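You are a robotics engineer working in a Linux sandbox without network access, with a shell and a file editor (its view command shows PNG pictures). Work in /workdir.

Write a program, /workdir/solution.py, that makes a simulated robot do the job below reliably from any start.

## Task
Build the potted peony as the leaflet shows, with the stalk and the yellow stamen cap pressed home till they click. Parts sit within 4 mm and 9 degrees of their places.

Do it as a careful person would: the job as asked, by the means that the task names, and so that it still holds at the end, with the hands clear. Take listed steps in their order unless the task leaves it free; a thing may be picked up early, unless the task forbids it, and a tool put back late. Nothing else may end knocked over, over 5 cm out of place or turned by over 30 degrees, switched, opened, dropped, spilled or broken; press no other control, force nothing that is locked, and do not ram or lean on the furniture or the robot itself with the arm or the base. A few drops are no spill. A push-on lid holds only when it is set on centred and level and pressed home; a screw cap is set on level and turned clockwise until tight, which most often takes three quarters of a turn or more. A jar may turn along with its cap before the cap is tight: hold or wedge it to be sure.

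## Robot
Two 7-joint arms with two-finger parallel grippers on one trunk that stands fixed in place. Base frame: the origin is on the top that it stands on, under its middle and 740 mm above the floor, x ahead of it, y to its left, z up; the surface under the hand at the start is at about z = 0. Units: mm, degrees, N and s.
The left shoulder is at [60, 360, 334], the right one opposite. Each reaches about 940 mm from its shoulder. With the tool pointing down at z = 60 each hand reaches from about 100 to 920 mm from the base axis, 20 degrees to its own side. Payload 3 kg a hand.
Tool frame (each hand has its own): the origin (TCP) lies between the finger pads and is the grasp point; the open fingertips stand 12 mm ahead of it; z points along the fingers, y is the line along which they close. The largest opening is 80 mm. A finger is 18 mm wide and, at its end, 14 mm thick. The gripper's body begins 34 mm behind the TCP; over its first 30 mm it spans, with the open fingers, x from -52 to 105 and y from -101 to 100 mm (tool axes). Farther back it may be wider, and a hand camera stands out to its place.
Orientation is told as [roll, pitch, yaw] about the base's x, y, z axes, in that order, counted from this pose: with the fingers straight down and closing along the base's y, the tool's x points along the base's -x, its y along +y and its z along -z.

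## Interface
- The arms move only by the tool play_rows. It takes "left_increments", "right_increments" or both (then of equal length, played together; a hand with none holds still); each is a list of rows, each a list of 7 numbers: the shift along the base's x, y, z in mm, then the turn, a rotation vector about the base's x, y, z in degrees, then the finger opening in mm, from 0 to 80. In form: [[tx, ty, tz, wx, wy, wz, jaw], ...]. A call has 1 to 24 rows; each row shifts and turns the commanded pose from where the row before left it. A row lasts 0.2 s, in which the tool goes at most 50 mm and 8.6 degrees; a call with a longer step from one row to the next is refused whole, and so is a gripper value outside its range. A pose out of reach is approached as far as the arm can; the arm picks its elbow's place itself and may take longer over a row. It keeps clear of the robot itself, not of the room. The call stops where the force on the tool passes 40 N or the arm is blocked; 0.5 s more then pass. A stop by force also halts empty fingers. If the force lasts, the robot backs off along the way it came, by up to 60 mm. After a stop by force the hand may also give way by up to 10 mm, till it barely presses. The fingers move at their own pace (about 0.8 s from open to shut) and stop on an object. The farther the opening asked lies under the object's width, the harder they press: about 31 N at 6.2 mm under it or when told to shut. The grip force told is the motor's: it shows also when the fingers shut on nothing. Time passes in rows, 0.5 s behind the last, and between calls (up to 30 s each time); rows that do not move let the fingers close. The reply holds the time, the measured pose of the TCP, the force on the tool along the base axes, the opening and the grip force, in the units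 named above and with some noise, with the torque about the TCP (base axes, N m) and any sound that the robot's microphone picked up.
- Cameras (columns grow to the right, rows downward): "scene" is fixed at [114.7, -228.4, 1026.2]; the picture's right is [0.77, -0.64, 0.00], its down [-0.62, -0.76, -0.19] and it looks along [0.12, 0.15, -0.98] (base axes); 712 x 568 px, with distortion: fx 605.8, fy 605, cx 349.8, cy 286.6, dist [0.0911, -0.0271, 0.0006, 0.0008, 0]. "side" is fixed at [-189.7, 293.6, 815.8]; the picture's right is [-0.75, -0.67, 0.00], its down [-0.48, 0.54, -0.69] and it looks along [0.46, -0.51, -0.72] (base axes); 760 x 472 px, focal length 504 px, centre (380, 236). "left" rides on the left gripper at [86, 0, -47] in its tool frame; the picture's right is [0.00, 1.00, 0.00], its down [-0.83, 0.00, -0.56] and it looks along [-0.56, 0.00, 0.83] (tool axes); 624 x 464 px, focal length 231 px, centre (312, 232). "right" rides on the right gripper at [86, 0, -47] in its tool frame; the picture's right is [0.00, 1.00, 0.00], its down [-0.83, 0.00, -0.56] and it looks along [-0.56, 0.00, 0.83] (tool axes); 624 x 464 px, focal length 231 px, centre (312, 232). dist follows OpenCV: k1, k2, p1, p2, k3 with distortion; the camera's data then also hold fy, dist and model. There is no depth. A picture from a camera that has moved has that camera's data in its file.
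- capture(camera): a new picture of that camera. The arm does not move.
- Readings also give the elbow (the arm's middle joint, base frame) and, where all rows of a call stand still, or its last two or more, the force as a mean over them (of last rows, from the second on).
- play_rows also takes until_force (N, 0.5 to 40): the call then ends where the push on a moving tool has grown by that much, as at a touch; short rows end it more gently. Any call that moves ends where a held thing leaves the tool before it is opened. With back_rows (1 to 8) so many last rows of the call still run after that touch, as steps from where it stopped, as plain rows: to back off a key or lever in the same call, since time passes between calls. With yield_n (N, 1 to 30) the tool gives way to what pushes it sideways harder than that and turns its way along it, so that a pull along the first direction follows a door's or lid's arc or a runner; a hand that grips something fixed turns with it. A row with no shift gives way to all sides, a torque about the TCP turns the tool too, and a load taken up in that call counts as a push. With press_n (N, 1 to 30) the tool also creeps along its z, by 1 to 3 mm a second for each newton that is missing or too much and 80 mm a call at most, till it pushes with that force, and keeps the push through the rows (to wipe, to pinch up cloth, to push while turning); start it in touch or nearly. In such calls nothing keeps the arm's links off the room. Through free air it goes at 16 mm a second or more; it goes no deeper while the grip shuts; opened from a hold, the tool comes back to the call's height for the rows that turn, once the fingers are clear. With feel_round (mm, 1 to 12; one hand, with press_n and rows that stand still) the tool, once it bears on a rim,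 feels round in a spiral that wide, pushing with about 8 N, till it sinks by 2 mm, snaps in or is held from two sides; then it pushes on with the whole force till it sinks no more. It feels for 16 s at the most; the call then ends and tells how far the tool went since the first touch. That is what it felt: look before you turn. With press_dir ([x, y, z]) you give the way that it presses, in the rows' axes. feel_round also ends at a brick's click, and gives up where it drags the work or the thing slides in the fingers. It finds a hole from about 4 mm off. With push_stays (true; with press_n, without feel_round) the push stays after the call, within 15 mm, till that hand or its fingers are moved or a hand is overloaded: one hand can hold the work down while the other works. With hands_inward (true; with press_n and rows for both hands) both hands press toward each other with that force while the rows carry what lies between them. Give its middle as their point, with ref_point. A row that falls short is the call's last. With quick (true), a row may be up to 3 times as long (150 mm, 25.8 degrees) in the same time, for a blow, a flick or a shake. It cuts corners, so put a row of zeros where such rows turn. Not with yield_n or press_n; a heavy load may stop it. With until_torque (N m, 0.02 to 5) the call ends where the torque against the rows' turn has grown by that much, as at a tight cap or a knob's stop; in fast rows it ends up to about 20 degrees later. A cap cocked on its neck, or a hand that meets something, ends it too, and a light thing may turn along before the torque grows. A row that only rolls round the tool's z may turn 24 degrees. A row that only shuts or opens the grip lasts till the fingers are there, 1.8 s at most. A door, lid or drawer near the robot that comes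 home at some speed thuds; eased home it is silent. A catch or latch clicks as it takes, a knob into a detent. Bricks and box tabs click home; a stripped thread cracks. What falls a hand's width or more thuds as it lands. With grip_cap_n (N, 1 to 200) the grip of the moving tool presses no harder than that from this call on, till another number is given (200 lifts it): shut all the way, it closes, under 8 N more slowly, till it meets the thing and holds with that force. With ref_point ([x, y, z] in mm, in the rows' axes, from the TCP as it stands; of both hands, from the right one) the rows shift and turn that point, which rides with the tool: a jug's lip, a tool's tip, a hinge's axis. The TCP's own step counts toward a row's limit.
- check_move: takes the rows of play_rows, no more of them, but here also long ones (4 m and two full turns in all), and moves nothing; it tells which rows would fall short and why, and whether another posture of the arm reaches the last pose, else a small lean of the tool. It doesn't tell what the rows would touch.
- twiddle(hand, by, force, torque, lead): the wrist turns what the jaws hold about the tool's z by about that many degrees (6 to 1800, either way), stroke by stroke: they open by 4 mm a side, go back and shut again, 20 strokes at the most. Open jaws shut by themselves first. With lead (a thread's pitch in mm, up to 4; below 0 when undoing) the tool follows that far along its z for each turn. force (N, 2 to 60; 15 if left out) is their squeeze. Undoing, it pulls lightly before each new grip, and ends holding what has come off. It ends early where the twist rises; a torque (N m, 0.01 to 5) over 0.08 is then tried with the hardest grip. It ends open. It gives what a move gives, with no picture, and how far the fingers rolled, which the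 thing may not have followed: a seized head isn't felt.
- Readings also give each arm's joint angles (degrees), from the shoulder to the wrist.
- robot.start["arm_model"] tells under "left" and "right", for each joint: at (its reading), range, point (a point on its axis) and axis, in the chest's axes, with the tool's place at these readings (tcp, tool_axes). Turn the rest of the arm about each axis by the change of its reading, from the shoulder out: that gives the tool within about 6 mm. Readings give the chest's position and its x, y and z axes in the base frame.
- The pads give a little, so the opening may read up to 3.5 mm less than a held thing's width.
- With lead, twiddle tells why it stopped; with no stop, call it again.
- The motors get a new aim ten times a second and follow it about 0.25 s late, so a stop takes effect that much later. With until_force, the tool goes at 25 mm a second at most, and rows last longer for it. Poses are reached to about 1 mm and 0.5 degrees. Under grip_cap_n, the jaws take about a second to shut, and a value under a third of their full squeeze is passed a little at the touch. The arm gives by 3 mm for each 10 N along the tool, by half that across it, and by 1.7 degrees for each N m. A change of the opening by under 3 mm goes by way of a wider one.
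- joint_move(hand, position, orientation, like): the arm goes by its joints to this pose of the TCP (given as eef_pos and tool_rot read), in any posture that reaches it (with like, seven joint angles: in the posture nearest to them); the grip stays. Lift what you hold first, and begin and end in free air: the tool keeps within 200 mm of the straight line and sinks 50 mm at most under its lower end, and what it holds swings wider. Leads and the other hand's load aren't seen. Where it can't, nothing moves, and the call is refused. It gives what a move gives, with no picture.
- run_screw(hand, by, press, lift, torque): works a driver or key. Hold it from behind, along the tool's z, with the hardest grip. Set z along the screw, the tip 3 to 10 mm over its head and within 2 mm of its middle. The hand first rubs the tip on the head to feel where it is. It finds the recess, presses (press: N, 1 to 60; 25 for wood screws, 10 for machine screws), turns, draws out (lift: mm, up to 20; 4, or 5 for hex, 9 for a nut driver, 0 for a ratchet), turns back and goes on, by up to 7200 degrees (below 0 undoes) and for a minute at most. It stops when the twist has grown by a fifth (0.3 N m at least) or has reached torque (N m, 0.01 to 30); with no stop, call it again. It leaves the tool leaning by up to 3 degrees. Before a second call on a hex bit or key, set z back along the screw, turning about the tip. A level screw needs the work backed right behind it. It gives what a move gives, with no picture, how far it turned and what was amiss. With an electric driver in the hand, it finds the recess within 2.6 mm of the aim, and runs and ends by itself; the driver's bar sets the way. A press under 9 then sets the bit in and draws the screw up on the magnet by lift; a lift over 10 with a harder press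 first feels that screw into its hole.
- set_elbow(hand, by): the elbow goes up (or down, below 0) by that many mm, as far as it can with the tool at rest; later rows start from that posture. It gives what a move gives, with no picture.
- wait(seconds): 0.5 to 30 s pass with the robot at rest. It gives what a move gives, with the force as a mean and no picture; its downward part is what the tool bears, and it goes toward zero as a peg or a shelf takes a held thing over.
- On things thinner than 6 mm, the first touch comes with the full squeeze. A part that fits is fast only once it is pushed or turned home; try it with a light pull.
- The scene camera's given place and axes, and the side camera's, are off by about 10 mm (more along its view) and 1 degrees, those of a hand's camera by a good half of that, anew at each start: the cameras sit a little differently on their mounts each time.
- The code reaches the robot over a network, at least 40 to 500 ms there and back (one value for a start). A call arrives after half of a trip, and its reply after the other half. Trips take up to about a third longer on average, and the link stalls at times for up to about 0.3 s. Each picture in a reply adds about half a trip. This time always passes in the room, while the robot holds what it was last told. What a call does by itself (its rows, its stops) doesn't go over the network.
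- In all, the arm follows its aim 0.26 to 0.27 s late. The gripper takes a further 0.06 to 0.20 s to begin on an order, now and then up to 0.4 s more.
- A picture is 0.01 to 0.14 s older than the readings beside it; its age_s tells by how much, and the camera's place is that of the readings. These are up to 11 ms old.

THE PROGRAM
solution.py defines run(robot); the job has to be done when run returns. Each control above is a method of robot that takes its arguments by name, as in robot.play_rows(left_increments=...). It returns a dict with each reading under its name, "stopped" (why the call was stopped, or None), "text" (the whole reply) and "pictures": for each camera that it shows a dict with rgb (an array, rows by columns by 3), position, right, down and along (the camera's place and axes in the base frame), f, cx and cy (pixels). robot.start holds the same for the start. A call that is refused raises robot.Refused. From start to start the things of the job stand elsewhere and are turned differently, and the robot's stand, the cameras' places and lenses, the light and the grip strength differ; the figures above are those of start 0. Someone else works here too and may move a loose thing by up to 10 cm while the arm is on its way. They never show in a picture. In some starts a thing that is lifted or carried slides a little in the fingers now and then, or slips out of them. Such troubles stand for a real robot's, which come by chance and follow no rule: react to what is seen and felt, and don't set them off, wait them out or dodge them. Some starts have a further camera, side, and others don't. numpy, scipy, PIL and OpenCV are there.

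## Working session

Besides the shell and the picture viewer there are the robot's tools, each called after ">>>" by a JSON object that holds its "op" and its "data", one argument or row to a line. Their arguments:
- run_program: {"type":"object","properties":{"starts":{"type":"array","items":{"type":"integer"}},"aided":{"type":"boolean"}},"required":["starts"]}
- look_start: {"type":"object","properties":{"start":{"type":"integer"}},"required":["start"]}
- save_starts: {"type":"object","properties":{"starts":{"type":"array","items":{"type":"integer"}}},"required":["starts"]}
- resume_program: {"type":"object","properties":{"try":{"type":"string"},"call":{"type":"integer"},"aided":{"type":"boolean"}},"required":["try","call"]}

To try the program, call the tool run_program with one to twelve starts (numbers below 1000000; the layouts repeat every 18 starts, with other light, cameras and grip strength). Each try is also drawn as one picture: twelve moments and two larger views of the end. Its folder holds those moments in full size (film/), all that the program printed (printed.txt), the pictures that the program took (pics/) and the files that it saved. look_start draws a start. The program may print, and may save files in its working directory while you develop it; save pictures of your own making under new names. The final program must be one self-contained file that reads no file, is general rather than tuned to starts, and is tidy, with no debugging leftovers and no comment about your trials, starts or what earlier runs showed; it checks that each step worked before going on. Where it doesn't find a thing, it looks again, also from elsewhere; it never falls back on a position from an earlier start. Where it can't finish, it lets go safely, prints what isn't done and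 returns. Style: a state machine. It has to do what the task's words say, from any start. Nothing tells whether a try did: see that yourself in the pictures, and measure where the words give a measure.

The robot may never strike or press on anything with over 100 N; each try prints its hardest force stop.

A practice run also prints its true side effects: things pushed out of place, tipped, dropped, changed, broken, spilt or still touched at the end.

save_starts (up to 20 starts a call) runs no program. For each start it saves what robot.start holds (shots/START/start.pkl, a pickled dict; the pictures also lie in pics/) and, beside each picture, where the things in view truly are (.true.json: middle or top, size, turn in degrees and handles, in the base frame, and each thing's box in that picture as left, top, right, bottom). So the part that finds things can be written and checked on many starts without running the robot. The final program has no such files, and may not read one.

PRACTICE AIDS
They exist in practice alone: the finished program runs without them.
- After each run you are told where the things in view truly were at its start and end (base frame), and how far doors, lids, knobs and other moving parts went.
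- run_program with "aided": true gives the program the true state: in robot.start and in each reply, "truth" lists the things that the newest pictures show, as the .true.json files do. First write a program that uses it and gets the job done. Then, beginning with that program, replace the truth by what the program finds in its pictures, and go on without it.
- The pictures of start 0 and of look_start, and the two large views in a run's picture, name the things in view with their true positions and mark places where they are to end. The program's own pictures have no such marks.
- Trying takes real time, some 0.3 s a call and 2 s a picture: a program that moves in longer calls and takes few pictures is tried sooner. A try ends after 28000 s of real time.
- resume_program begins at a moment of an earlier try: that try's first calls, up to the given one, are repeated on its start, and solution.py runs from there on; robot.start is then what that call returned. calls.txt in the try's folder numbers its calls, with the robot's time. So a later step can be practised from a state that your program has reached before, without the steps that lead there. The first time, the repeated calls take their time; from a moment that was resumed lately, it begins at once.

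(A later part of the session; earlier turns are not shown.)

>>> {"op": "run_program", "data": {
  "starts": [103,104,105,106,107,108,109,110,111,112,113,114]
}}

```text
start 103: the program ran to its end; ended at 2346 s after 1794 calls; force stops 0; side effects: none; picture: runs/055_start103/film.png
truly, at the start (base frame, mm): weighted pot middle [433.0, -122.0, 41.0], turned -172.0 degrees; large leaf spray middle [431.0, 80.0, 18.0], turned -90.0 degrees; stem sleeve middle [100.0, 61.0, 13.0], turned -174.0 degrees; small leaf spray middle [296.0, 77.0, 18.0], turned 71.0 degrees; stem sleeve middle [545.0, -398.0, 13.0], turned -12.0 degrees; calyx middle [155.0, -151.0, 7.0], turned -18.0 degrees; large petal ring middle [151.0, -31.0, 16.0], turned 170.0 degrees; medium petal ring middle [379.0, -263.0, 24.0], turned -79.0 degrees; small petal ring middle [402.0, -360.0, 22.0], turned -84.0 degrees; flower stalk middle [482.0, -351.0, 113.0], turned -90.0 degrees; stamen cap middle [265.0, -242.0, 18.0], turned -121.0 degrees; leaflet middle [625.0, -100.0, 133.0], turned -90.0 degrees; teal t-shirt middle [493.0, -572.0, 26.0]; shirt basket middle [495.0, -580.0, 30.0], turned -90.0 degrees; peony board middle [365.0, -100.0, 18.0], turned -90.0 degrees
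truly, at the end (base frame, mm): weighted pot middle [433.0, -122.0, 41.0], turned -172.0 degrees; large leaf spray middle [434.0, -137.0, 110.0], turned -89.0 degrees; stem sleeve middle [432.0, -122.0, 170.0], turned -95.0 degrees; small leaf spray middle [423.0, -128.0, 151.0], turned -149.0 degrees; stem sleeve middle [433.0, -121.0, 129.0], turned -13.0 degrees; calyx middle [434.0, -120.0, 189.0], turned 77.0 degrees; large petal ring middle [151.0, -31.0, 16.0], turned 170.0 degrees; medium petal ring middle [379.0, -263.0, 24.0], turned -79.0 degrees; small petal ring middle [402.0, -360.0, 22.0], turned -84.0 degrees; flower stalk middle [433.0, -122.0, 149.0], turned -60.0 degrees; stamen cap middle [265.0, -242.0, 18.0], turned -121.0 degrees; folded teal t-shirt middle [450.0, 315.0, 31.0], turned -89.0 degrees; folded teal t-shirt middle [460.0, 320.0, 10.0], turned -91.0 degrees
large petal ring: it is not seen in its place
large petal ring: it is not seen in its place
large petal ring: it is not seen in its place
large petal ring: it is not seen in its place
large petal ring: it is not seen in its place
large petal ring: it is not seen in its place
large petal ring: it is not seen in its place
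large petal ring: it is not seen in its place
large petal ring: it is not seen in its place
large petal ring: it is not seen in its place
large petal ring: it is not seen in its place
large petal ring: it is not seen in its place
large petal ring: it is not seen in its place
large petal ring: it is not seen in its place
large petal ring: it is not seen in its place
large petal ring: it is not seen in its place
large petal ring: it is not seen in its place
large petal ring: it is not seen in its place
large petal ring: it is not seen in its place
large petal ring: it is not seen in its place
large petal ring: it is not seen in its place
large petal ring: it is not seen in its place
large petal ring: it is not seen in its place
large petal ring: it is not seen in its place
large petal ring: it is not seen in its place
Not done: large petal ring, medium petal ring, small petal ring, stamen cap

start 104: the program ran to its end; ended at 1070 s after 588 calls; force stops 0; side effects: none; picture: runs/055_start104/film.png
truly, at the start (base frame, mm): weighted pot middle [294.0, 33.0, 41.0], turned -94.0 degrees; large leaf spray middle [431.0, 130.0, 18.0], turned -90.0 degrees; stem sleeve middle [257.0, 166.0, 21.0], turned 30.0 degrees; small leaf spray middle [139.0, 110.0, 10.0], turned -171.0 degrees; stem sleeve middle [383.0, 218.0, 21.0], turned -156.0 degrees; calyx middle [483.0, -37.0, 15.0], turned 158.0 degrees; large petal ring middle [435.0, -190.0, 24.0], turned -90.0 degrees; medium petal ring middle [276.0, -396.0, 16.0], turned -10.0 degrees; small petal ring middle [242.0, -214.0, 22.0], turned 39.0 degrees; flower stalk middle [482.0, -301.0, 113.0], turned -90.0 degrees; stamen cap middle [295.0, -64.0, 18.0], turned -55.0 degrees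; folded teal t-shirt middle [450.0, 365.0, 31.0], turned -89.0 degrees; leaflet middle [625.0, -50.0, 133.0], turned -90.0 degrees; folded teal t-shirt middle [460.0, 370.0, 10.0], turned -91.0 degrees; peony board middle [365.0, -50.0, 18.0], turned -90.0 degrees
truly, at the end (base frame, mm): weighted pot middle [294.0, 33.0, 41.0], turned -94.0 degrees; large leaf spray middle [278.0, 31.0, 110.0], turned -173.0 degrees; stem sleeve middle [293.0, 33.0, 169.0], turned 45.0 degrees; small leaf spray middle [289.0, 22.0, 150.0], turned -112.0 degrees; stem sleeve middle [293.0, 33.0, 128.0], turned -111.0 degrees; calyx middle [293.0, 32.0, 189.0], turned -111.0 degrees; large petal ring middle [293.0, 34.0, 212.0], turned 118.0 degrees; medium petal ring middle [294.0, 33.0, 228.0], turned -114.0 degrees; small petal ring middle [294.0, 33.0, 241.0], turned 99.0 degrees; flower stalk middle [294.0, 33.0, 149.0], turned -45.0 degrees; stamen cap middle [294.0, 33.0, 255.0], turned -71.0 degrees; folded teal t-shirt middle [450.0, 365.0, 31.0], turned -89.0 degrees; folded teal t-shirt middle [460.0, 370.0, 10.0], turned -91.0 degrees; teal t-shirt middle [493.0, -522.0, 26.0]; shirt basket middle [495.0, -530.0, 30.0], turned -90.0 degrees
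stalk: it did not click
The peony is built.

start 105: the program ran to its end; ended at 2742 s after 1568 calls; force stops 0; side effects: none; picture: runs/055_start105/film.png
truly, at the start (base frame, mm): weighted pot middle [297.0, -67.0, 41.0], turned -173.0 degrees; large leaf spray middle [431.0, 180.0, 18.0], turned -90.0 degrees; stem sleeve middle [408.0, 99.0, 21.0], turned -78.0 degrees; small leaf spray middle [248.0, 279.0, 13.0], turned -104.0 degrees; stem sleeve middle [443.0, 275.0, 21.0], turned 169.0 degrees; calyx middle [279.0, 139.0, 15.0], turned 32.0 degrees; large petal ring middle [435.0, -140.0, 24.0], turned -90.0 degrees; medium petal ring middle [274.0, -194.0, 24.0], turned 97.0 degrees; small petal ring middle [233.0, -325.0, 14.0], turned 98.0 degrees; flower stalk middle [481.0, -251.0, 113.0], turned -90.0 degrees; stamen cap middle [201.0, -41.0, 8.0], turned -70.0 degrees; leaflet middle [625.0, 0.0, 133.0], turned -90.0 degrees; teal t-shirt middle [493.0, -472.0, 26.0]; shirt basket middle [495.0, -480.0, 30.0], turned -90.0 degrees; folded teal t-shirt middle [450.0, 415.0, 31.0], turned -89.0 degrees; folded teal t-shirt middle [460.0, 420.0, 10.0], turned -91.0 degrees
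truly, at the end (base frame, mm): weighted pot middle [297.0, -69.0, 41.0], turned -173.0 degrees; large leaf spray middle [297.0, -85.0, 110.0], turned -88.0 degrees; stem sleeve middle [297.0, -69.0, 169.0], turned -142.0 degrees; small leaf spray middle [295.0, -57.0, 150.0], turned 91.0 degrees; stem sleeve middle [296.0, -69.0, 128.0], turned 115.0 degrees; calyx middle [295.0, -67.0, 189.0], turned 118.0 degrees; large petal ring middle [297.0, -69.0, 212.0], turned -25.0 degrees; medium petal ring middle [297.0, -68.0, 228.0], turned -77.0 degrees; small petal ring middle [296.0, -69.0, 241.0], turned -22.0 degrees; flower stalk middle [297.0, -69.0, 149.0], turned -45.0 degrees; stamen cap middle [354.0, -179.0, 18.0], turned -6.0 degrees; folded teal t-shirt middle [450.0, 415.0, 31.0], turned -89.0 degrees; teal t-shirt middle [493.0, -472.0, 26.0]; folded teal t-shirt middle [460.0, 420.0, 10.0], turned -91.0 degrees; shirt basket middle [495.0, -480.0, 30.0], turned -90.0 degrees
large leaf spray: the fingers did not get round it: stopped in row 4 (left hand): the force on the tool changed by as much as was asked; the commanded pose now lies on the row's line, as far along as the tool got
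large leaf spray: the fingers did not get round it: stopped in row 4 (left hand): the force on the tool changed by as much as was asked; the commanded pose now lies on the row's line, as far along as the tool got
large leaf spray: the fingers did not get round it: stopped in row 4 (left hand): the force on the tool changed by as much as was asked; the commanded pose now lies on the row's line, as far along as the tool got
large leaf spray: the fingers did not get round it: stopped in row 4 (left hand): the force on the tool changed by as much as was asked; the commanded pose now lies on the row's line, as far along as the tool got
large leaf spray: the fingers did not get round it: stopped in row 4 (left hand): the force on the tool changed by as much as was asked; the commanded pose now lies on the row's line, as far along as the tool got
lower sleeve: the left hand fell short
lower sleeve: the left arm was stopped on its way: stopped (left hand): the held thing left the tool; the commanded pose is now the measured one
medium petal ring: the right arm was stopped on its way: stopped (right hand): the held thing left the tool; the commanded pose is now the measured one
stamen cap: the left arm was stopped on its way: stopped (left hand): the held thing left the tool; the commanded pose is now the measured one
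Not done: stamen cap

start 106: the program ran to its end; ended at 1101 s after 617 calls; force stops 0; side effects: none; picture: runs/055_start106/film.png
truly, at the start (base frame, mm): weighted pot middle [377.0, -3.0, 41.0], turned -106.0 degrees; large leaf spray middle [381.0, 180.0, 18.0], turned -90.0 degrees; stem sleeve middle [83.0, 214.0, 13.0], turned 157.0 degrees; small leaf spray middle [249.0, 188.0, 18.0], turned 85.0 degrees; stem sleeve middle [292.0, 71.0, 21.0], turned 121.0 degrees; calyx middle [87.0, 48.0, 7.0], turned -1.0 degrees; large petal ring middle [397.0, -128.0, 24.0], turned -179.0 degrees; medium petal ring middle [246.0, -135.0, 24.0], turned -146.0 degrees; small petal ring middle [193.0, 3.0, 22.0], turned -63.0 degrees; flower stalk middle [432.0, -251.0, 113.0], turned -90.0 degrees; stamen cap middle [412.0, -218.0, 18.0], turned 171.0 degrees; leaflet middle [575.0, 0.0, 133.0], turned -90.0 degrees; teal t-shirt middle [443.0, -472.0, 26.0]; shirt basket middle [445.0, -480.0, 30.0], turned -90.0 degrees; folded teal t-shirt middle [400.0, 415.0, 31.0], turned -89.0 degrees; peony board middle [315.0, 0.0, 18.0], turned -90.0 degrees
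truly, at the end (base frame, mm): weighted pot middle [377.0, -3.0, 41.0], turned -106.0 degrees; large leaf spray middle [383.0, -17.0, 110.0], turned -74.0 degrees; stem sleeve middle [377.0, -3.0, 169.0], turned -52.0 degrees; small leaf spray middle [388.0, -6.0, 150.0], turned -15.0 degrees; stem sleeve middle [377.0, -3.0, 128.0], turned 61.0 degrees; calyx middle [380.0, -2.0, 189.0], turned 18.0 degrees; large petal ring middle [377.0, -4.0, 212.0], turned -101.0 degrees; medium petal ring middle [378.0, -4.0, 228.0], turned 165.0 degrees; small petal ring middle [376.0, -3.0, 241.0], turned -33.0 degrees; flower stalk middle [377.0, -3.0, 149.0], turned -45.0 degrees; stamen cap middle [377.0, -3.0, 255.0], turned -52.0 degrees; folded teal t-shirt middle [400.0, 415.0, 31.0], turned -89.0 degrees; teal t-shirt middle [443.0, -472.0, 26.0]; folded teal t-shirt middle [410.0, 419.0, 10.0], turned -91.0 degrees; shirt basket middle [445.0, -480.0, 30.0], turned -90.0 degrees
medium petal ring: it is not where it was seen
The peony is built.

start 107: the program ran to its end; ended at 952 s after 593 calls; force stops 0; side effects: none; picture: runs/055_start107/film.png
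truly, at the start (base frame, mm): weighted pot middle [345.0, 0.0, 41.0], turned -90.0 degrees; large leaf spray middle [431.0, 180.0, 18.0], turned -90.0 degrees; stem sleeve middle [261.0, 289.0, 13.0], turned 170.0 degrees; small leaf spray middle [462.0, 43.0, 18.0], turned -19.0 degrees; stem sleeve middle [386.0, -241.0, 21.0], turned 6.0 degrees; calyx middle [248.0, 78.0, 15.0], turned -113.0 degrees; large petal ring middle [435.0, -140.0, 24.0], turned -90.0 degrees; medium petal ring middle [298.0, -185.0, 24.0], turned -170.0 degrees; small petal ring middle [155.0, 8.0, 14.0], turned -29.0 degrees; flower stalk middle [482.0, -251.0, 113.0], turned -90.0 degrees; stamen cap middle [440.0, -233.0, 18.0], turned -87.0 degrees; leaflet middle [625.0, 0.0, 133.0], turned -90.0 degrees; teal t-shirt middle [493.0, -472.0, 26.0]; shirt basket middle [495.0, -480.0, 30.0], turned -90.0 degrees; folded teal t-shirt middle [450.0, 415.0, 31.0], turned -89.0 degrees; folded teal t-shirt middle [460.0, 419.0, 10.0], turned -91.0 degrees
truly, at the end (base frame, mm): weighted pot middle [345.0, 0.0, 41.0], turned -90.0 degrees; large leaf spray middle [346.0, -16.0, 110.0], turned -90.0 degrees; stem sleeve middle [345.0, -1.0, 169.0], turned -13.0 degrees; small leaf spray middle [355.0, -5.0, 150.0], turned -30.0 degrees; stem sleeve middle [344.0, 0.0, 128.0], turned 33.0 degrees; calyx middle [342.0, -1.0, 189.0], turned -163.0 degrees; large petal ring middle [345.0, -1.0, 212.0], turned -89.0 degrees; medium petal ring middle [346.0, -1.0, 228.0], turned 126.0 degrees; small petal ring middle [345.0, -1.0, 241.0], turned 46.0 degrees; flower stalk middle [345.0, 0.0, 149.0], turned -60.0 degrees; stamen cap middle [345.0, 0.0, 255.0], turned 44.0 degrees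; folded teal t-shirt middle [450.0, 415.0, 31.0], turned -89.0 degrees; teal t-shirt middle [493.0, -472.0, 26.0]; folded teal t-shirt middle [460.0, 419.0, 10.0], turned -91.0 degrees; shirt basket middle [495.0, -480.0, 30.0], turned -90.0 degrees
small leaf spray: it is not where it was seen
The peony is built.

start 108: the program ran to its end; ended at 1227 s after 747 calls; force stops 1, the hardest at 40 N; side effects: none; picture: runs/055_start108/film.png
truly, at the start (base frame, mm): weighted pot middle [264.0, -161.0, 41.0], turned 142.0 degrees; large leaf spray middle [381.0, 130.0, 18.0], turned -90.0 degrees; stem sleeve middle [365.0, -173.0, 21.0], turned -142.0 degrees; small leaf spray middle [242.0, 156.0, 18.0], turned -91.0 degrees; stem sleeve middle [157.0, 55.0, 6.0], turned -86.0 degrees; calyx middle [252.0, 51.0, 15.0], turned 56.0 degrees; large petal ring middle [296.0, -317.0, 24.0], turned -4.0 degrees; medium petal ring middle [112.0, -34.0, 16.0], turned 174.0 degrees; small petal ring middle [81.0, -156.0, 14.0], turned 63.0 degrees; flower stalk middle [429.0, -299.0, 113.0], turned -90.0 degrees; stamen cap middle [159.0, 138.0, 8.0], turned -90.0 degrees; leaflet middle [575.0, -50.0, 133.0], turned -90.0 degrees; teal t-shirt middle [443.0, -522.0, 26.0]; shirt basket middle [445.0, -530.0, 30.0], turned -90.0 degrees; peony board middle [315.0, -50.0, 18.0], turned -90.0 degrees
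truly, at the end (base frame, mm): weighted pot middle [266.0, -160.0, 41.0], turned 141.0 degrees; large leaf spray middle [279.0, -166.0, 110.0], turned -26.0 degrees; stem sleeve middle [265.0, -160.0, 128.0], turned -146.0 degrees; small leaf spray middle [254.0, -155.0, 150.0], turned 154.0 degrees; stem sleeve middle [265.0, -160.0, 169.0], turned -124.0 degrees; calyx middle [268.0, -162.0, 189.0], turned -27.0 degrees; large petal ring middle [265.0, -161.0, 212.0], turned -67.0 degrees; medium petal ring middle [266.0, -161.0, 228.0], turned 98.0 degrees; small petal ring middle [266.0, -161.0, 241.0], turned 63.0 degrees; flower stalk middle [266.0, -160.0, 149.0], turned -60.0 degrees; stamen cap middle [266.0, -160.0, 255.0], turned 106.0 degrees; folded teal t-shirt middle [400.0, 365.0, 31.0], turned -89.0 degrees; folded teal t-shirt middle [410.0, 370.0, 10.0], turned -91.0 degrees; teal t-shirt middle [443.0, -522.0, 26.0]; shirt basket middle [445.0, -530.0, 30.0], turned -90.0 degrees; leaflet middle [592.0, 445.0, 843.0], turned -90.0 degrees
medium petal ring: it is not in the fingers, which read 0.0 mm
small petal ring: no free way for the arm
The peony is built.

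start 109: the program ran to its end; ended at 1165 s after 712 calls; force stops 0; side effects: none; picture: runs/055_start109/film.png
truly, at the start (base frame, mm): weighted pot middle [254.0, 36.0, 41.0], turned -171.0 degrees; large leaf spray middle [381.0, 230.0, 18.0], turned -90.0 degrees; stem sleeve middle [218.0, -42.0, 21.0], turned 80.0 degrees; small leaf spray middle [165.0, 265.0, 18.0], turned -173.0 degrees; stem sleeve middle [272.0, 313.0, 21.0], turned 41.0 degrees; calyx middle [158.0, 148.0, 9.0], turned 170.0 degrees; large petal ring middle [385.0, -90.0, 24.0], turned -90.0 degrees; medium petal ring middle [210.0, -182.0, 24.0], turned -162.0 degrees; small petal ring middle [96.0, 10.0, 14.0], turned 5.0 degrees; flower stalk middle [429.0, -199.0, 113.0], turned -90.0 degrees; stamen cap middle [338.0, 51.0, 18.0], turned 17.0 degrees; leaflet middle [575.0, 50.0, 133.0], turned -90.0 degrees; folded teal t-shirt middle [400.0, 465.0, 31.0], turned -89.0 degrees; folded teal t-shirt middle [410.0, 469.0, 10.0], turned -91.0 degrees; teal t-shirt middle [443.0, -422.0, 26.0]; shirt basket middle [445.0, -430.0, 30.0], turned -90.0 degrees
truly, at the end (base frame, mm): weighted pot middle [254.0, 36.0, 41.0], turned -171.0 degrees; large leaf spray middle [259.0, 21.0, 110.0], turned -74.0 degrees; small leaf spray middle [266.0, 34.0, 150.0], turned -14.0 degrees; stem sleeve middle [254.0, 35.0, 128.0], turned -115.0 degrees; calyx middle [252.0, 34.0, 189.0], turned -144.0 degrees; large petal ring middle [255.0, 35.0, 212.0], turned -30.0 degrees; medium petal ring middle [254.0, 35.0, 228.0], turned 97.0 degrees; small petal ring middle [254.0, 35.0, 241.0], turned 12.0 degrees; flower stalk middle [254.0, 36.0, 149.0],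 turned -30.0 degrees; stamen cap middle [254.0, 36.0, 255.0], turned 76.0 degrees; teal t-shirt middle [443.0, -422.0, 26.0]; folded teal t-shirt middle [400.0, 465.0, 31.0], turned -89.0 degrees; shirt basket middle [445.0, -430.0, 30.0], turned -90.0 degrees; folded teal t-shirt middle [410.0, 469.0, 10.0], turned -91.0 degrees
large leaf spray: it has swung in the fingers
The peony is built.

start 110: the program ran to its end; ended at 1405 s after 839 calls; force stops 0; side effects: none; picture: runs/055_start110/film.png
truly, at the start (base frame, mm): weighted pot middle [345.0, 0.0, 41.0], turned -90.0 degrees; large leaf spray middle [431.0, 180.0, 18.0], turned -90.0 degrees; stem sleeve middle [333.0, -109.0, 21.0], turned 6.0 degrees; small leaf spray middle [287.0, 134.0, 18.0], turned 159.0 degrees; stem sleeve middle [135.0, 129.0, 13.0], turned 2.0 degrees; calyx middle [459.0, 57.0, 15.0], turned 58.0 degrees; large petal ring middle [435.0, -140.0, 24.0], turned -90.0 degrees; medium petal ring middle [204.0, -270.0, 18.0], turned -49.0 degrees; small petal ring middle [152.0, -104.0, 14.0], turned 88.0 degrees; flower stalk middle [482.0, -251.0, 113.0], turned -90.0 degrees; stamen cap middle [195.0, 137.0, 10.0], turned -98.0 degrees; leaflet middle [625.0, 0.0, 133.0], turned -90.0 degrees; teal t-shirt middle [493.0, -472.0, 26.0]; folded teal t-shirt middle [450.0, 415.0, 31.0], turned -89.0 degrees; shirt basket middle [495.0, -480.0, 30.0], turned -90.0 degrees; folded teal t-shirt middle [460.0, 420.0, 10.0], turned -91.0 degrees
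truly, at the end (base frame, mm): weighted pot middle [312.0, 4.0, 41.0], turned -88.0 degrees; large leaf spray middle [314.0, -11.0, 110.0], turned -87.0 degrees; small leaf spray middle [312.0, 16.0, 150.0], turned 91.0 degrees; stem sleeve middle [312.0, 4.0, 169.0], turned 95.0 degrees; calyx middle [310.0, 4.0, 189.0], turned -177.0 degrees; large petal ring middle [313.0, 3.0, 212.0], turned -30.0 degrees; medium petal ring middle [312.0, 4.0, 228.0], turned -80.0 degrees; small petal ring middle [312.0, 3.0, 241.0], turned 33.0 degrees; flower stalk middle [312.0, 4.0, 149.0], turned -43.0 degrees; stamen cap middle [312.0, 4.0, 255.0], turned -7.0 degrees; folded teal t-shirt middle [450.0, 415.0, 31.0], turned -89.0 degrees; teal t-shirt middle [493.0, -472.0, 26.0]; folded teal t-shirt middle [460.0, 420.0, 10.0], turned -91.0 degrees; shirt basket middle [495.0, -480.0, 30.0], turned -90.0 degrees
small leaf spray: it is not where it was seen
calyx: the left arm was stopped on its way: stopped (left hand): the held thing left the tool; the commanded pose is now the measured one
large petal ring: it is not where it was seen
The peony is built.

start 111: the program ran to its end; ended at 1112 s after 602 calls; force stops 0; side effects: none; picture: runs/055_start111/film.png
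truly, at the start (base frame, mm): weighted pot middle [311.0, 105.0, 41.0], turned -172.0 degrees; large leaf spray middle [453.0, 312.0, 18.0], turned -173.0 degrees; stem sleeve middle [482.0, 166.0, 21.0], turned -20.0 degrees; small leaf spray middle [145.0, 196.0, 10.0], turned -132.0 degrees; stem sleeve middle [272.0, 194.0, 21.0], turned -108.0 degrees; calyx middle [323.0, 303.0, 15.0], turned -20.0 degrees; large petal ring middle [435.0, -40.0, 24.0], turned -90.0 degrees; medium petal ring middle [373.0, -170.0, 24.0], turned 55.0 degrees; small petal ring middle [251.0, -130.0, 22.0], turned -30.0 degrees; flower stalk middle [482.0, -151.0, 113.0], turned -90.0 degrees; stamen cap middle [555.0, -170.0, 10.0], turned 139.0 degrees; leaflet middle [625.0, 100.0, 133.0], turned -90.0 degrees; peony board middle [365.0, 100.0, 18.0], turned -90.0 degrees; teal t-shirt middle [493.0, -372.0, 26.0]; folded teal t-shirt middle [450.0, 515.0, 31.0], turned -89.0 degrees; shirt basket middle [495.0, -380.0, 30.0], turned -90.0 degrees
truly, at the end (base frame, mm): weighted pot middle [311.0, 105.0, 41.0], turned -172.0 degrees; large leaf spray middle [324.0, 114.0, 110.0], turned 30.0 degrees; stem sleeve middle [311.0, 105.0, 128.0], turned -78.0 degrees; small leaf spray middle [301.0, 99.0, 150.0], turned -150.0 degrees; stem sleeve middle [312.0, 105.0, 169.0], turned 161.0 degrees; calyx middle [313.0, 104.0, 189.0], turned -27.0 degrees; large petal ring middle [311.0, 104.0, 212.0], turned -53.0 degrees; medium petal ring middle [311.0, 106.0, 228.0], turned -52.0 degrees; small petal ring middle [311.0, 104.0, 241.0], turned 44.0 degrees; flower stalk middle [311.0, 105.0, 149.0], turned -30.0 degrees; stamen cap middle [311.0, 105.0, 255.0], turned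 -52.0 degrees; teal t-shirt middle [493.0, -372.0, 26.0]; shirt basket middle [495.0, -380.0, 30.0], turned -90.0 degrees; folded teal t-shirt middle [450.0, 515.0, 31.0], turned -89.0 degrees; folded teal t-shirt middle [460.0, 520.0, 10.0], turned -91.0 degrees
large petal ring: the hand has no room to thread it
The peony is built.

start 112: the program ran to its end; ended at 1496 s after 903 calls; force stops 1, the hardest at 40 N; side effects: none; picture: runs/055_start112/film.png
truly, at the start (base frame, mm): weighted pot middle [314.0, 43.0, 41.0], turned -54.0 degrees; large leaf spray middle [381.0, 230.0, 18.0], turned -90.0 degrees; stem sleeve middle [109.0, -12.0, 13.0], turned -145.0 degrees; small leaf spray middle [60.0, 201.0, 10.0], turned -119.0 degrees; stem sleeve middle [261.0, 196.0, 21.0], turned -99.0 degrees; calyx middle [188.0, 138.0, 15.0], turned -24.0 degrees; large petal ring middle [345.0, -155.0, 24.0], turned -174.0 degrees; medium petal ring middle [207.0, -163.0, 24.0], turned -35.0 degrees; small petal ring middle [176.0, 21.0, 22.0], turned 127.0 degrees; flower stalk middle [432.0, -201.0, 113.0], turned -90.0 degrees; stamen cap middle [346.0, -73.0, 18.0], turned -45.0 degrees; leaflet middle [575.0, 50.0, 133.0], turned -90.0 degrees; teal t-shirt middle [443.0, -422.0, 26.0]; folded teal t-shirt middle [400.0, 465.0, 31.0], turned -89.0 degrees; shirt basket middle [445.0, -430.0, 30.0], turned -90.0 degrees
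truly, at the end (base frame, mm): weighted pot middle [314.0, 43.0, 41.0], turned -54.0 degrees; large leaf spray middle [327.0, 34.0, 110.0], turned -35.0 degrees; stem sleeve middle [314.0, 42.0, 128.0], turned -99.0 degrees; small leaf spray middle [326.0, 43.0, 150.0], turned -4.0 degrees; stem sleeve middle [314.0, 43.0, 169.0], turned -125.0 degrees; calyx middle [315.0, 45.0, 189.0], turned 54.0 degrees; large petal ring middle [314.0, 44.0, 212.0], turned -173.0 degrees; medium petal ring middle [314.0, 44.0, 228.0], turned 170.0 degrees; small petal ring middle [314.0, 43.0, 241.0], turned 99.0 degrees; flower stalk middle [314.0, 43.0, 149.0], turned -60.0 degrees; stamen cap middle [314.0, 43.0, 255.0], turned -103.0 degrees; folded teal t-shirt middle [400.0, 465.0, 31.0], turned -89.0 degrees; folded teal t-shirt middle [410.0, 469.0, 10.0], turned -91.0 degrees; teal t-shirt middle [443.0, -422.0, 26.0]; shirt basket middle [445.0, -430.0, 30.0], turned -90.0 degrees
lower sleeve: the left arm was stopped on its way: stopped (left hand): the held thing left the tool; the commanded pose is now the measured one
lower sleeve: no free way for the arm
small leaf spray: no free way for the arm
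small petal ring: it is not where it was seen
stamen cap: it has swung in the fingers
stamen cap: the right arm was stopped on its way: stopped (right hand): the held thing left the tool; the commanded pose is now the measured one
stamen cap: the right arm was stopped on its way: stopped (right hand): the held thing left the tool; the commanded pose is now the measured one
The peony is built.

start 113: the program ran to its end; ended at 1073 s after 618 calls; force stops 0; side effects: none; picture: runs/055_start113/film.png
truly, at the start (base frame, mm): weighted pot middle [446.0, -9.0, 41.0], turned -90.0 degrees; large leaf spray middle [431.0, 180.0, 18.0], turned -90.0 degrees; stem sleeve middle [298.0, -20.0, 21.0], turned -178.0 degrees; small leaf spray middle [211.0, 237.0, 18.0], turned 140.0 degrees; stem sleeve middle [344.0, 54.0, 21.0], turned -139.0 degrees; calyx middle [288.0, 38.0, 15.0], turned 103.0 degrees; large petal ring middle [435.0, -140.0, 24.0], turned -90.0 degrees; medium petal ring middle [287.0, -193.0, 24.0], turned -26.0 degrees; small petal ring middle [225.0, -63.0, 22.0], turned 124.0 degrees; flower stalk middle [482.0, -251.0, 113.0], turned -90.0 degrees; stamen cap middle [139.0, -42.0, 10.0], turned -72.0 degrees; leaflet middle [628.0, 10.0, 133.0], turned -90.0 degrees; teal t-shirt middle [493.0, -472.0, 26.0]; shirt basket middle [495.0, -480.0, 30.0], turned -90.0 degrees; folded teal t-shirt middle [450.0, 415.0, 31.0], turned -89.0 degrees; folded teal t-shirt middle [460.0, 420.0, 10.0], turned -91.0 degrees
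truly, at the end (base frame, mm): weighted pot middle [446.0, -9.0, 41.0], turned -90.0 degrees; large leaf spray middle [450.0, -23.0, 110.0], turned -74.0 degrees; stem sleeve middle [446.0, -8.0, 169.0], turned 19.0 degrees; small leaf spray middle [438.0, -17.0, 150.0], turned -135.0 degrees; stem sleeve middle [446.0, -8.0, 128.0], turned -51.0 degrees; calyx middle [444.0, -8.0, 189.0], turned 172.0 degrees; large petal ring middle [446.0, -9.0, 212.0], turned -103.0 degrees; medium petal ring middle [446.0, -8.0, 228.0], turned -157.0 degrees; small petal ring middle [445.0, -8.0, 241.0], turned -56.0 degrees; flower stalk middle [446.0, -9.0, 149.0], turned -45.0 degrees; stamen cap middle [446.0, -9.0, 255.0], turned 108.0 degrees; folded teal t-shirt middle [450.0, 415.0, 31.0], turned -89.0 degrees; teal t-shirt middle [493.0, -472.0, 26.0]; folded teal t-shirt middle [460.0, 420.0, 10.0], turned -91.0 degrees; shirt basket middle [495.0, -480.0, 30.0], turned -90.0 degrees
small petal ring: no free way for the arm
small petal ring: it did not go on
The peony is built.

start 114: the program ran to its end; ended at 1210 s after 716 calls; force stops 1, the hardest at 40 N; side effects: none; picture: runs/055_start114/film.png
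truly, at the start (base frame, mm): weighted pot middle [448.0, 93.0, 41.0], turned -151.0 degrees; large leaf spray middle [430.0, 280.0, 18.0], turned -90.0 degrees; stem sleeve middle [443.0, 184.0, 21.0], turned 179.0 degrees; small leaf spray middle [290.0, 337.0, 18.0], turned 6.0 degrees; stem sleeve middle [168.0, 74.0, 13.0], turned -18.0 degrees; calyx middle [172.0, 242.0, 7.0], turned -93.0 degrees; large petal ring middle [435.0, -40.0, 24.0], turned -90.0 degrees; medium petal ring middle [170.0, -210.0, 16.0], turned -171.0 degrees; small petal ring middle [248.0, 84.0, 22.0], turned 179.0 degrees; flower stalk middle [482.0, -151.0, 113.0], turned -90.0 degrees; stamen cap middle [601.0, -142.0, 10.0], turned -62.0 degrees; leaflet middle [625.0, 100.0, 133.0], turned -90.0 degrees; teal t-shirt middle [493.0, -372.0, 26.0]; shirt basket middle [495.0, -380.0, 30.0], turned -90.0 degrees; folded teal t-shirt middle [450.0, 515.0, 31.0], turned -89.0 degrees; folded teal t-shirt middle [460.0, 520.0, 10.0], turned -91.0 degrees
truly, at the end (base frame, mm): weighted pot middle [448.0, 93.0, 41.0], turned -151.0 degrees; large leaf spray middle [464.0, 93.0, 110.0], turned -4.0 degrees; stem sleeve middle [448.0, 93.0, 128.0], turned -120.0 degrees; small leaf spray middle [454.0, 83.0, 150.0], turned -64.0 degrees; stem sleeve middle [449.0, 93.0, 169.0], turned -112.0 degrees; calyx middle [451.0, 95.0, 189.0], turned 35.0 degrees; large petal ring middle [449.0, 93.0, 212.0], turned 12.0 degrees; medium petal ring middle [449.0, 92.0, 228.0], turned 142.0 degrees; small petal ring middle [449.0, 93.0, 241.0], turned -150.0 degrees; flower stalk middle [448.0, 93.0, 149.0], turned -90.0 degrees; stamen cap middle [448.0, 93.0, 255.0], turned 86.0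 degrees; teal t-shirt middle [493.0, -372.0, 26.0]; shirt basket middle [495.0, -380.0, 30.0], turned -90.0 degrees; folded teal t-shirt middle [450.0, 515.0, 31.0], turned -89.0 degrees; folded teal t-shirt middle [460.0, 520.0, 10.0], turned -91.0 degrees
small leaf spray: it has moved
small leaf spray: it is not where it was seen
medium petal ring: the hand has no room to thread it
small petal ring: no free way for the arm
The peony is built.
```

```bash
cd /workdir; cut -c1-110 runs/055_start105/printed.txt | uniq -c | tail -20; sed -n 446,480p src/60_builder.py; grep -n "def run" -A26 src/60_builder.py | head -40; grep -n "def take_stock" -A26 src/60_builder.py; sed -n 1,166p src/50_survey.py
```

```text
      5 large leaf spray: the fingers did not get round it: stopped in row 4 (left hand): the force on the tool change
      1 lower sleeve: the left hand fell short
      1 lower sleeve: the left arm was stopped on its way: stopped (left hand): the held thing left the tool; the comm
      1 medium petal ring: the right arm was stopped on its way: stopped (right hand): the held thing left the tool; t
      1 stamen cap: the left arm was stopped on its way: stopped (left hand): the held thing left the tool; the comman
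      1 Not done: stamen cap
    def get_bearings(self):
        """Finds the mat, calibrates the hand cameras on the table and the leaflet, and takes stock of the parts."""
        arms = self.arms
        arms.room = unknown_room()
        pictures = [arms.look(hand, arms.ranked(hand, first_views(hand))) for hand in HANDS]
        self.mat = find_mat(pictures)
        arms.room = table_and_mat(self.mat) + furniture(self.mat) + unseen_parts(self.mat)
        pictures += self.look_round(HANDS, TABLE_VIEWS + LEAFLET_VIEWS)
        arms.mount_error = calibrate(pictures)
        for picture in pictures:
            picture.camera = picture.tool @ LENS @ arms.mount_error[picture.hand]
        self.mat = find_mat(pictures)
        arms.room = table_and_mat(self.mat) + furniture(self.mat)
        self.casts = {hand: mat_chroma([p for p in pictures if p.hand == hand], self.mat) for hand in HANDS}
        dbg_dump("survey", pictures=pictures, mat=self.mat)  #DBG
        self.take_stock(pictures, self.todo)
        return self.find

    def survey(self):
        """Looks over the table again for the parts that are still loose; if need be, also beyond the arms' bases."""
        pictures = self.look_round(HANDS, TABLE_VIEWS)
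        dbg_dump("resurvey", pictures=pictures, mat=self.mat, places=self.places, todo=self.todo)  #DBG
        self.take_stock(pictures, self.todo)
        if self.name not in self.places:
            pictures = self.look_round(HANDS, OUTER_VIEWS)
            dbg_dump("outer", pictures=pictures, mat=self.mat, places=self.places, todo=self.todo)  #DBG
            self.take_stock(pictures, [self.name])
        if self.name in self.places:
            self.released = False
            return self.find
        if self.kind is POT:
            raise Setback("it is nowhere to be seen")
        return self.next_part if self.early else self.check

    def find(self):
76:    def run(self):
77-        state = self.get_bearings
78-        while state:
79-            try:
80-                dbg_state(self, state)  #DBG
81-                state = state()
82-            except Setback as setback:
83-                print(f"{self.name if self.todo else 'At the end'}: {setback}")
84-                state = self.recover
85-
86-    # what is known
87-
88-    @property
89-    def name(self):
90-        """The part in work: one that is dealt with early, else the leaflet's next."""
91-        return (self.early + self.todo)[0]
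92-
93-    @property
94-    def kind(self):
95-        return PARTS[self.name]
96-
97-    @property
98-    def plant(self):
99-        return self.places["pot"]
100-
101-    @property
102-    def built(self):
--
805:def run(robot):
806-    Builder(robot).run()
118:    def take_stock(self, pictures, names):
119-        """Finds these loose parts anew in the pictures, the large ones first; the part in work is a twin's last."""
120-        for name in names:
121-            self.forget(name)
122-        maps, ground = {}, ground_grid(self.mat)
123-        for name in sorted(names, key=lambda n: (n != "pot", -PARTS[n].radius - PARTS[n].length / 8, n == self.name)):
124-            kind = PARTS[name]
125-            height = 64 if kind is POT else 6 if kind is STALK else 24 if kind.colour in ("pale", "pink") else 14
126-            if height not in maps:
127-                screens = [moved_balls(self.places[n], PARTS[n].spheres()) + [0, 0, 0, 3]
128-                           for n in {"pot", *self.built} if n in self.places]
129-                maps[height] = colour_maps(pictures, self.casts, ground + height * Z,
130-                                           np.concatenate([np.zeros((0, 4))] + screens))
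131-            taken = furniture(self.mat) + robot_stand() + [cylinder(self.mat @ pose(HOLDER), 28, 0, 100)]
132-            taken += [s for n, p in self.places.items() for s in PARTS[n].solids(p, 8)]
133-            place = spot(kind, maps[height], ground, taken + [box(self.mat, SHIRTS[0], SHIRTS[1] + FAR * Z)])
134-            if place is None and name == self.name and self.setbacks % 3:
135-                # The shirts come last, since their printed flowers have the colours of parts.
136-                place = spot(kind, maps[height], ground, taken)
137-            if kind is STALK and place is None:
138-                self.remember(name, self.mat @ pose(HOLDER + MAT_TOP * Z), 12)
139-            elif kind is STALK:
140-                self.remember(name, on_its_side(kind, place[:3, 3] + 6 * Z, azimuth_of(place[:3, 0])), 7)
141-            elif place is not None:
142-                self.remember(name, place, 7)
143-
144-    def holds_part(self):
# ---------------------------------------------------------------------------------------------------- the overview

def table_grid(step, height):
    xs, ys = np.arange(-100, 760, step), np.arange(-740, 740, step)
    return np.stack(np.broadcast_arrays(xs[:, None], ys[None, :], float(height)), -1)


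def ground_grid(mat):
    """A fine grid of the places where a part may have its foot."""
    grid = table_grid(MAP_STEP, 0)
    return grid + level_under(mat, grid)[..., None] * Z


def middle_of(layers):
    """The median over the pictures that show a place; NaN where none does."""
    ordered, count = np.sort(layers, 0), np.isfinite(layers).sum(0)
    return np.take_along_axis(ordered, np.maximum(count - 1, 0)[None] // 2, 0)[0]


def chroma_at(picture, points):
    """The picture's chroma at the points; NaN where it does not show them."""
    return np.where(picture.shows(points)[..., None], sample(picture.chroma(), picture.project(points)), np.nan)


def find_mat(pictures):
    """The pose of the blue-grey mat's middle on the wooden table."""
    step = 2.5
    grid = table_grid(step, MAT_TOP)
    blueness = np.clip(middle_of(np.array([chroma_at(p, grid) @ [-1, 1] for p in pictures])), -0.55, 0.1)
    blueness = np.nan_to_num(blueness - np.nanmean(blueness)).astype(np.float32)
    offsets = np.stack(np.broadcast_arrays(np.arange(-76, 77)[:, None], np.arange(-128, 129)[None, :], 0), -1) * step
    best = 0, None
    for yaw in np.arange(-6, 6.1, 1.0):
        beyond = (np.abs(apply(turn(Z, -yaw), offsets))[..., :2] - MAT_HALF).max(-1)
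        kernel = (-np.clip(beyond / step, -1, 1) * (np.abs(beyond) < 15)).astype(np.float32)
        score = cv2.filter2D(blueness, -1, 2 * kernel / np.abs(kernel).sum(), borderType=cv2.BORDER_CONSTANT)
        if score.max() > best[0]:
            best = score.max(), pose(grid[np.unravel_index(score.argmax(), score.shape)] * [1, 1, 0]) @ turn(Z, yaw)
    dbg("mat", best[0], best[1], azimuth_of(best[1][:3, 0]))  #DBG
    if best[0] < 0.08:
        raise Setback("the mat is not to be seen")
    return best[1]


def overviews(eye, target, roll):
    """Views of the target from about this eye, with about this roll."""
    return [Option(abs(twist) / 3 + rise / 4 + lift / 4, [viewing_pose(eye + rise * Z, target, roll + twist, lift)])
            for twist in (0, -20, 20, -45, 45, -80, 80) for rise in (0, 50) for lift in (0, 20)]


def first_views(hand):
    return overviews(np.array([400, 230 * SIDE[hand], 440]), np.array([310, 80 * SIDE[hand], 0]), 0)


# Eye and target for the left hand in the mat's frame, and the camera's roll; the right hand's are mirrored.
TABLE_VIEWS = [((-110, 210, 400), (-120, 230, 0), 0), ((-120, 50, 400), (-150, 50, 0), -25),
               ((70, 250, 400), (80, 250, 0), 25), ((60, 60, 400), (60, 60, 0), -20)]
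OUTER_VIEWS = [((-60, 440, 400), (-230, 500, 0), 0), ((-160, 490, 380), (-300, 530, 0), 0),
               ((-30, 500, 340), (-170, 540, 0), 0)]
LEAFLET_VIEWS = [((40, 90, 330), (230, 20, 130), 0), ((130, 0, 380), (210, 0, 100), -75),
                 ((60, 200, 340), (220, 40, 120), 80), ((150, 110, 390), (200, 30, 90), 150)]


def survey_views(hand, mat, views):
    mirror = np.array([1, SIDE[hand], 1])
    return [overviews(apply(mat, eye * mirror), apply(mat, target * mirror), roll * SIDE[hand])
            for eye, target, roll in views]


# Chroma less that of the mat, which takes out the cast of the camera and the light.
COLOURS = {"ground": [(0, 0), (0.23, -0.27), (0.1, -0.07), (-0.8, 0)], "green": [(-0.25, -0.57)], "pale": [(0.28, 0)],
           "pink": [(0.6, 0.14), (1.05, 0.22)], "yellow": [(0.27, -1.0)]}
MAP_STEP = 2.0
LEVEL = 2.5


def mat_chroma(pictures, mat):
    points = apply(mat, np.stack(np.meshgrid(*[np.arange(-h, h, 8) for h in MAT_HALF], [MAT_TOP]), -1).reshape(-1, 3))
    return np.nanmedian([chroma_at(picture, points) for picture in pictures], (0, 1))


def colour_maps(pictures, casts, grid, screens):
    """The table from above: how much of each colour each place of the grid has in most pictures."""
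    shares = {colour: [] for colour in COLOURS}
    for picture in pictures:
        chroma = (chroma_at(picture, grid) - casts[picture.hand]).astype(np.float32)
        rays = grid[::3, ::3] - picture.eye
        hidden = free_ranges(picture.eye, unit(rays), screens) < np.linalg.norm(rays, axis=-1)
        hidden |= angle_between(rays, -Z) > 58
        chroma[cv2.resize(hidden.astype(np.uint8), chroma.shape[1::-1]) > 0] = np.nan
        nearness = {colour: sum(((chroma[..., 0] - red) ** 2 + (chroma[..., 1] - blue) ** 2 + 0.002) ** -2
                                for red, blue in samples) for colour, samples in COLOURS.items()}
        for colour in COLOURS:
            shares[colour].append(nearness[colour] / sum(nearness.values()))
    return {colour: np.nan_to_num(middle_of(np.array(layers))) for colour, layers in shares.items()}


def spot(kind, maps, ground, taken):
    """Where, outside of the solids, the part's footprint stands out best: its pose on the ground, or None."""
    share = maps[kind.colour].copy()
    marked = share > 0.02
    share[marked] *= Solids(taken).clearances(ground[marked][:, None] + 16 * Z, 0.0) > 1
    half = int(max(kind.radius, kind.length / 2) / MAP_STEP) + 12
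    span = np.arange(-half, half + 1) * MAP_STEP
    offsets = np.stack(np.broadcast_arrays(span[:, None], span, 0.0), -1)
    best, margin = (0.45 if kind.radius > 40 else 0.28, None), 8 if kind.rolls else 4
    spins = np.arange(0, 360 / kind.shape.folds, 8.0) if kind.shape.folds else [0.0]
    for spin in np.arange(0, 180, 2.5) if kind is STALK else spins:
        beyond = kind.footprint(apply(turn(Z, -spin), offsets))
        inside, around = beyond < -1, (beyond > margin) & (beyond < margin + 8)
        score = cv2.filter2D(share, -1, inside / inside.sum() - around / around.sum(), borderType=cv2.BORDER_CONSTANT)
        if score.max() > best[0]:
            best = score.max(), pose(ground[np.unravel_index(score.argmax(), score.shape)]) @ turn(Z, spin)
    dbg("  spot", kind.colour, kind.radius, best[0], best[1] if best[1] is None else best[1][:2, 3])  #DBG
    return best[1]


def on_its_side(kind, middle, azimuth):
    return pose(middle) @ turn(Z, float(azimuth)) @ turn(Y, 90.0) @ pose(-kind.length / 2 * Z)


def at_rest(kind, found):
    """The measured pose made true to the mat or the table, where it lies about flat on one of them."""
    axis = found[:3, 2] * [1, 1, 0] if lies(found) else Z
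    pivot = kind.length / 2 if lies(found) else kind.shape.core.points[0, 2]
    flat = with_axis(found @ pose(pivot * Z), axis) @ pose(-pivot * Z)
    bottom = flat[2, 3] - kind.radius * lies(found)
    ground = MAT_TOP * (bottom > MAT_TOP / 2)
    level = angle_between(found[:3, 2], axis) < (LEVEL if kind is POT else 4) and abs(bottom - ground) < 3
    return shifted(flat, (ground - bottom) * Z) if level else found


def resting_poses(kind, place, foot):
    """Guesses at how a part that was seen over this foot may rest: upright, leaning, or on its side."""
    if kind is STALK:
        return [place] + [on_its_side(kind, foot + 6 * Z, azimuth_of(-place[:3, 2]))] * int(lies(place))
    upright = turned_about(pose(foot), kind.shape.core.points[0, 2], leanings(12 if kind is POT else 48, 12))
    return list(upright) + [on_its_side(kind, foot + 8 * Z, azimuth) for azimuth in range(0, 360, 15)] * kind.rolls


def locate(kind, pictures, place, foot):
    """How the part that was seen at about this place, over this foot, lies in two close pictures, or None."""
    sides = [(kind.shape, resting_poses(kind, place, foot))]
    if kind.underside:
        sides.append((kind.underside, pose(foot + (kind.height - 1) * Z, DOWN) @ leanings(24, 12)))
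    fits = [(shape, shape.fit(pictures, guesses, (15, 15, 9))) for shape, guesses in sides]
    fits = [(shape.merit(pictures, found), found) for shape, found in fits if found is not None]
    return max(fits, key=lambda fit: fit[0], default=(0, None))[1]


def way_round(pictures, cap):
    """The cap's outline fits end for end too: the picture that looks most onto an end tells if the bore is there."""
    picture = max(pictures, key=lambda p: abs(unit(p.eye - CAP.middle(cap)) @ cap[:3, 2]))
    both = [refine(CAP.shape.whole, pictures, place, 3) for place in (cap, end_for_end(cap, 17.2))]
    foot_first, top_first = sorted(both, key=lambda place: (picture.eye - CAP.middle(cap)) @ place[:3, 2])
    circles = [apply(foot_first, circle(radius, 0, 24)) for radius in (2.5, 6.2)]
    bore, face = [sample(np.float32(picture.rgb[..., 1]), picture.project(points[points[:, 2] > foot_first[2, 3] - 1]))
                  for points in circles]
    dbg("  bore", np.percentile(bore, 70) / np.median(face))  #DBG
    return foot_first if np.percentile(bore, 70) < 0.75 * np.median(face) else top_first


# ---------------------------------------------------------------------------------------------------- close views

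SWIVELS = np.array([turn(Z, float(roll)) @ turn(X, -float(lift)) for roll in range(0, 360, 30) for lift in (12, 28)])
```

View /workdir/runs/055_start105/film.png

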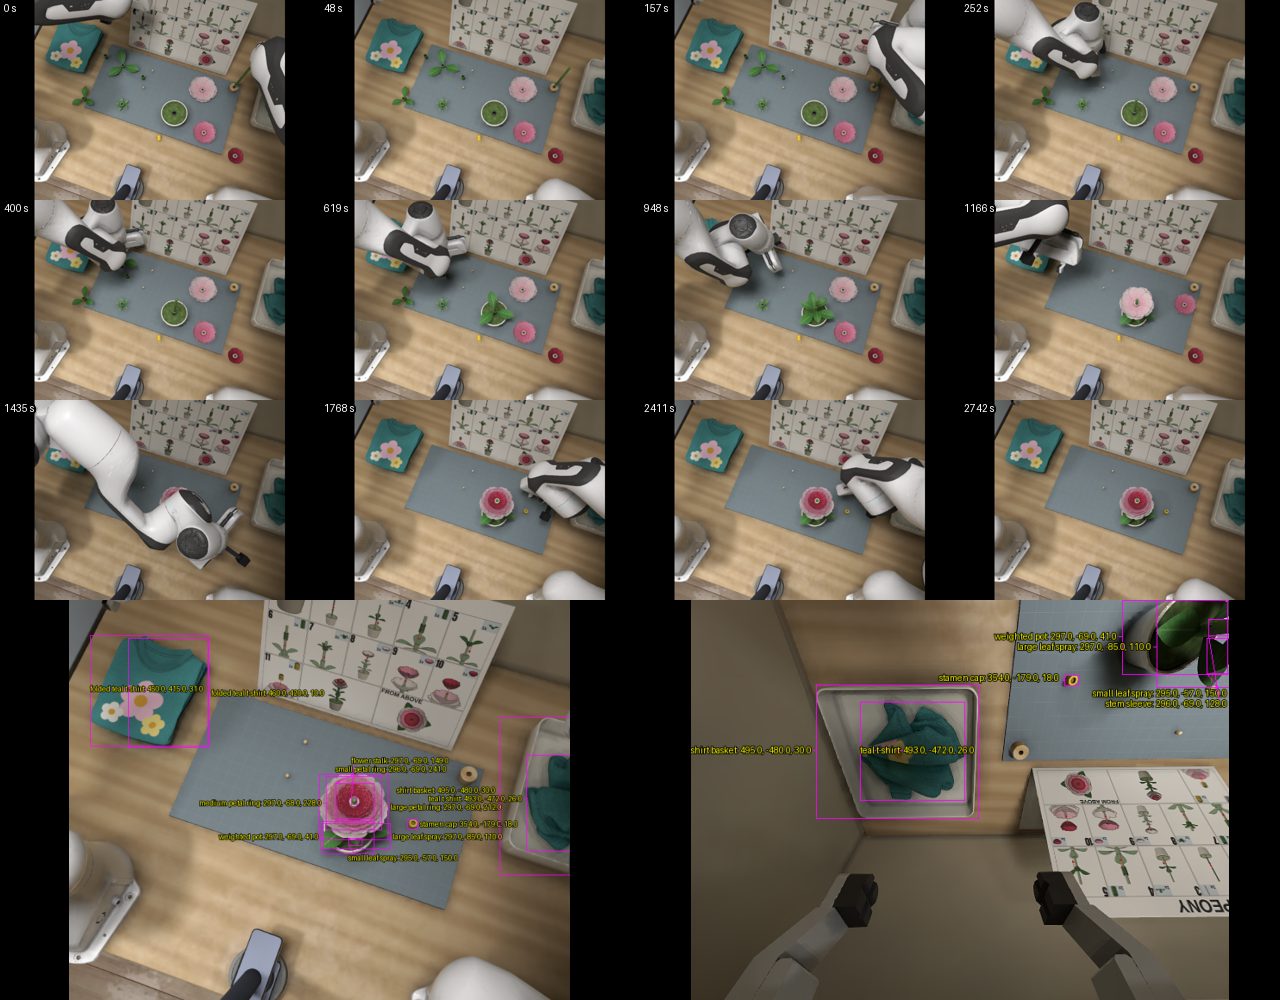

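```bash
cd /workdir && ls runs/055_start103/pics | grep png | sed -n 5,26p | tr '\n' ' '; cat runs/055_start103/pics/$(ls runs/055_start103/pics | grep json | sed -n 6p) | tr -d ' \n' | cut -c1-500; echo; sed -n 1,45p src/30_camera.py; cat tmp/mk84.py | head -20
```

```text
003_left.png 007_right.png 011_left.png 015_left.png 019_left.png 022_left.png 026_left.png 029_left.png 034_left.png 038_left.png 043_right.png 047_right.png 050_right.png 054_right.png 057_right.png 061_right.png 066_right.png 069_right.png 074_right.png 079_right.png 084_right.png 088_right.png {"position":[400.4,-230.7,440.0],"right":[0.3656,0.9021,0.229],"down":[0.9108,-0.2961,-0.2877],"along":[-0.1917,0.3138,-0.93],"f":230.8,"cx":312.0,"cy":232.0,"age_s":0.096}

# ---------------------------------------------------------------------------------------------------- hand cameras

PALM_ROWS = 28
FAINT = 0.035
LENS = pose((86, 0, -47), turn(Y, -34.15)[:3, :3] @ np.array([Y, -X, Z]).T)


class Picture:
    """A picture of a hand camera. The camera's pose has x to the right, y down and z along the view."""

    def __init__(self, hand, data, mount_error, tool, blockers):
        self.hand, self.rgb, self.focal, self.tool, self.blockers = hand, data["rgb"], data["f"], tool, blockers
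        self.centre = np.array([data["cx"], data["cy"]]) - 0.5
        self.camera = tool @ LENS @ mount_error

    @property
    def eye(self):
        return self.camera[:3, 3]

    def project(self, points):
        local = apply(inverse(self.camera), points)
        return local[..., :2] / np.maximum(local[..., 2:], 1e-3) * self.focal + self.centre

    def rays(self, pixels):
        return np.c_[(pixels - self.centre) / self.focal, np.ones(len(pixels))]

    @cached_property
    def free_range(self):
        """How far the view is free of the robot, at every third pixel."""
        rows, columns = np.mgrid[1:self.rgb.shape[0]:3, 1:self.rgb.shape[1]:3]
        rays = unit(self.rays(np.c_[columns.ravel(), rows.ravel()])) @ self.camera[:3, :3].T
        ranges = free_ranges(self.eye, rays, self.blockers).reshape(rows.shape).astype(np.float32)
        ranges[rows > self.rgb.shape[0] - PALM_ROWS] = 0
        ranges[[0, -1]] = ranges[:, [0, -1]] = 0
        return cv2.erode(ranges, np.ones((2, 2)))

    def shows(self, points):
        return np.linalg.norm(points - self.eye, axis=-1) < sample(self.free_range, (self.project(points) - 1) / 3)

    def chroma(self):
        """The logarithms of red and of blue over green."""
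        logs = np.log(cv2.GaussianBlur(self.rgb.astype(np.float32), (0, 0), 0.8) + 6)
        return logs[..., [0, 2]] - logs[..., [1]]

    @cached_property
import sys,pickle

exec(open('/workdir/tmp/t_stag.py').read())
P=load('/workdir/runs/042_start84')
mat=find_mat(P[:18]); casts={h:mat_chroma([p for p in P[:18] if p.hand==h],mat) for h in HANDS}
mount={p.hand:inverse(p.tool@LENS)@p.camera for p in P}
pot=pose((265,-97,8)); names=list(PARTS)
places={'pot':pot}|{n:pot@pose(seat_height(n)*Z) for n in names[1:9]}
places['large leaf spray']=places['large leaf spray']@turn(Z,138.); places['small leaf spray']=places['small leaf spray']@turn(Z,200.)
pickle.dump(dict(b=dict(mat=mat,places=places,casts=casts,todo=names[9:],early=[],hand='right'),arms=dict(mount_error=mount)),open('/workdir/tmp/st84.pkl','wb'))
print(mat[:3,3])
```

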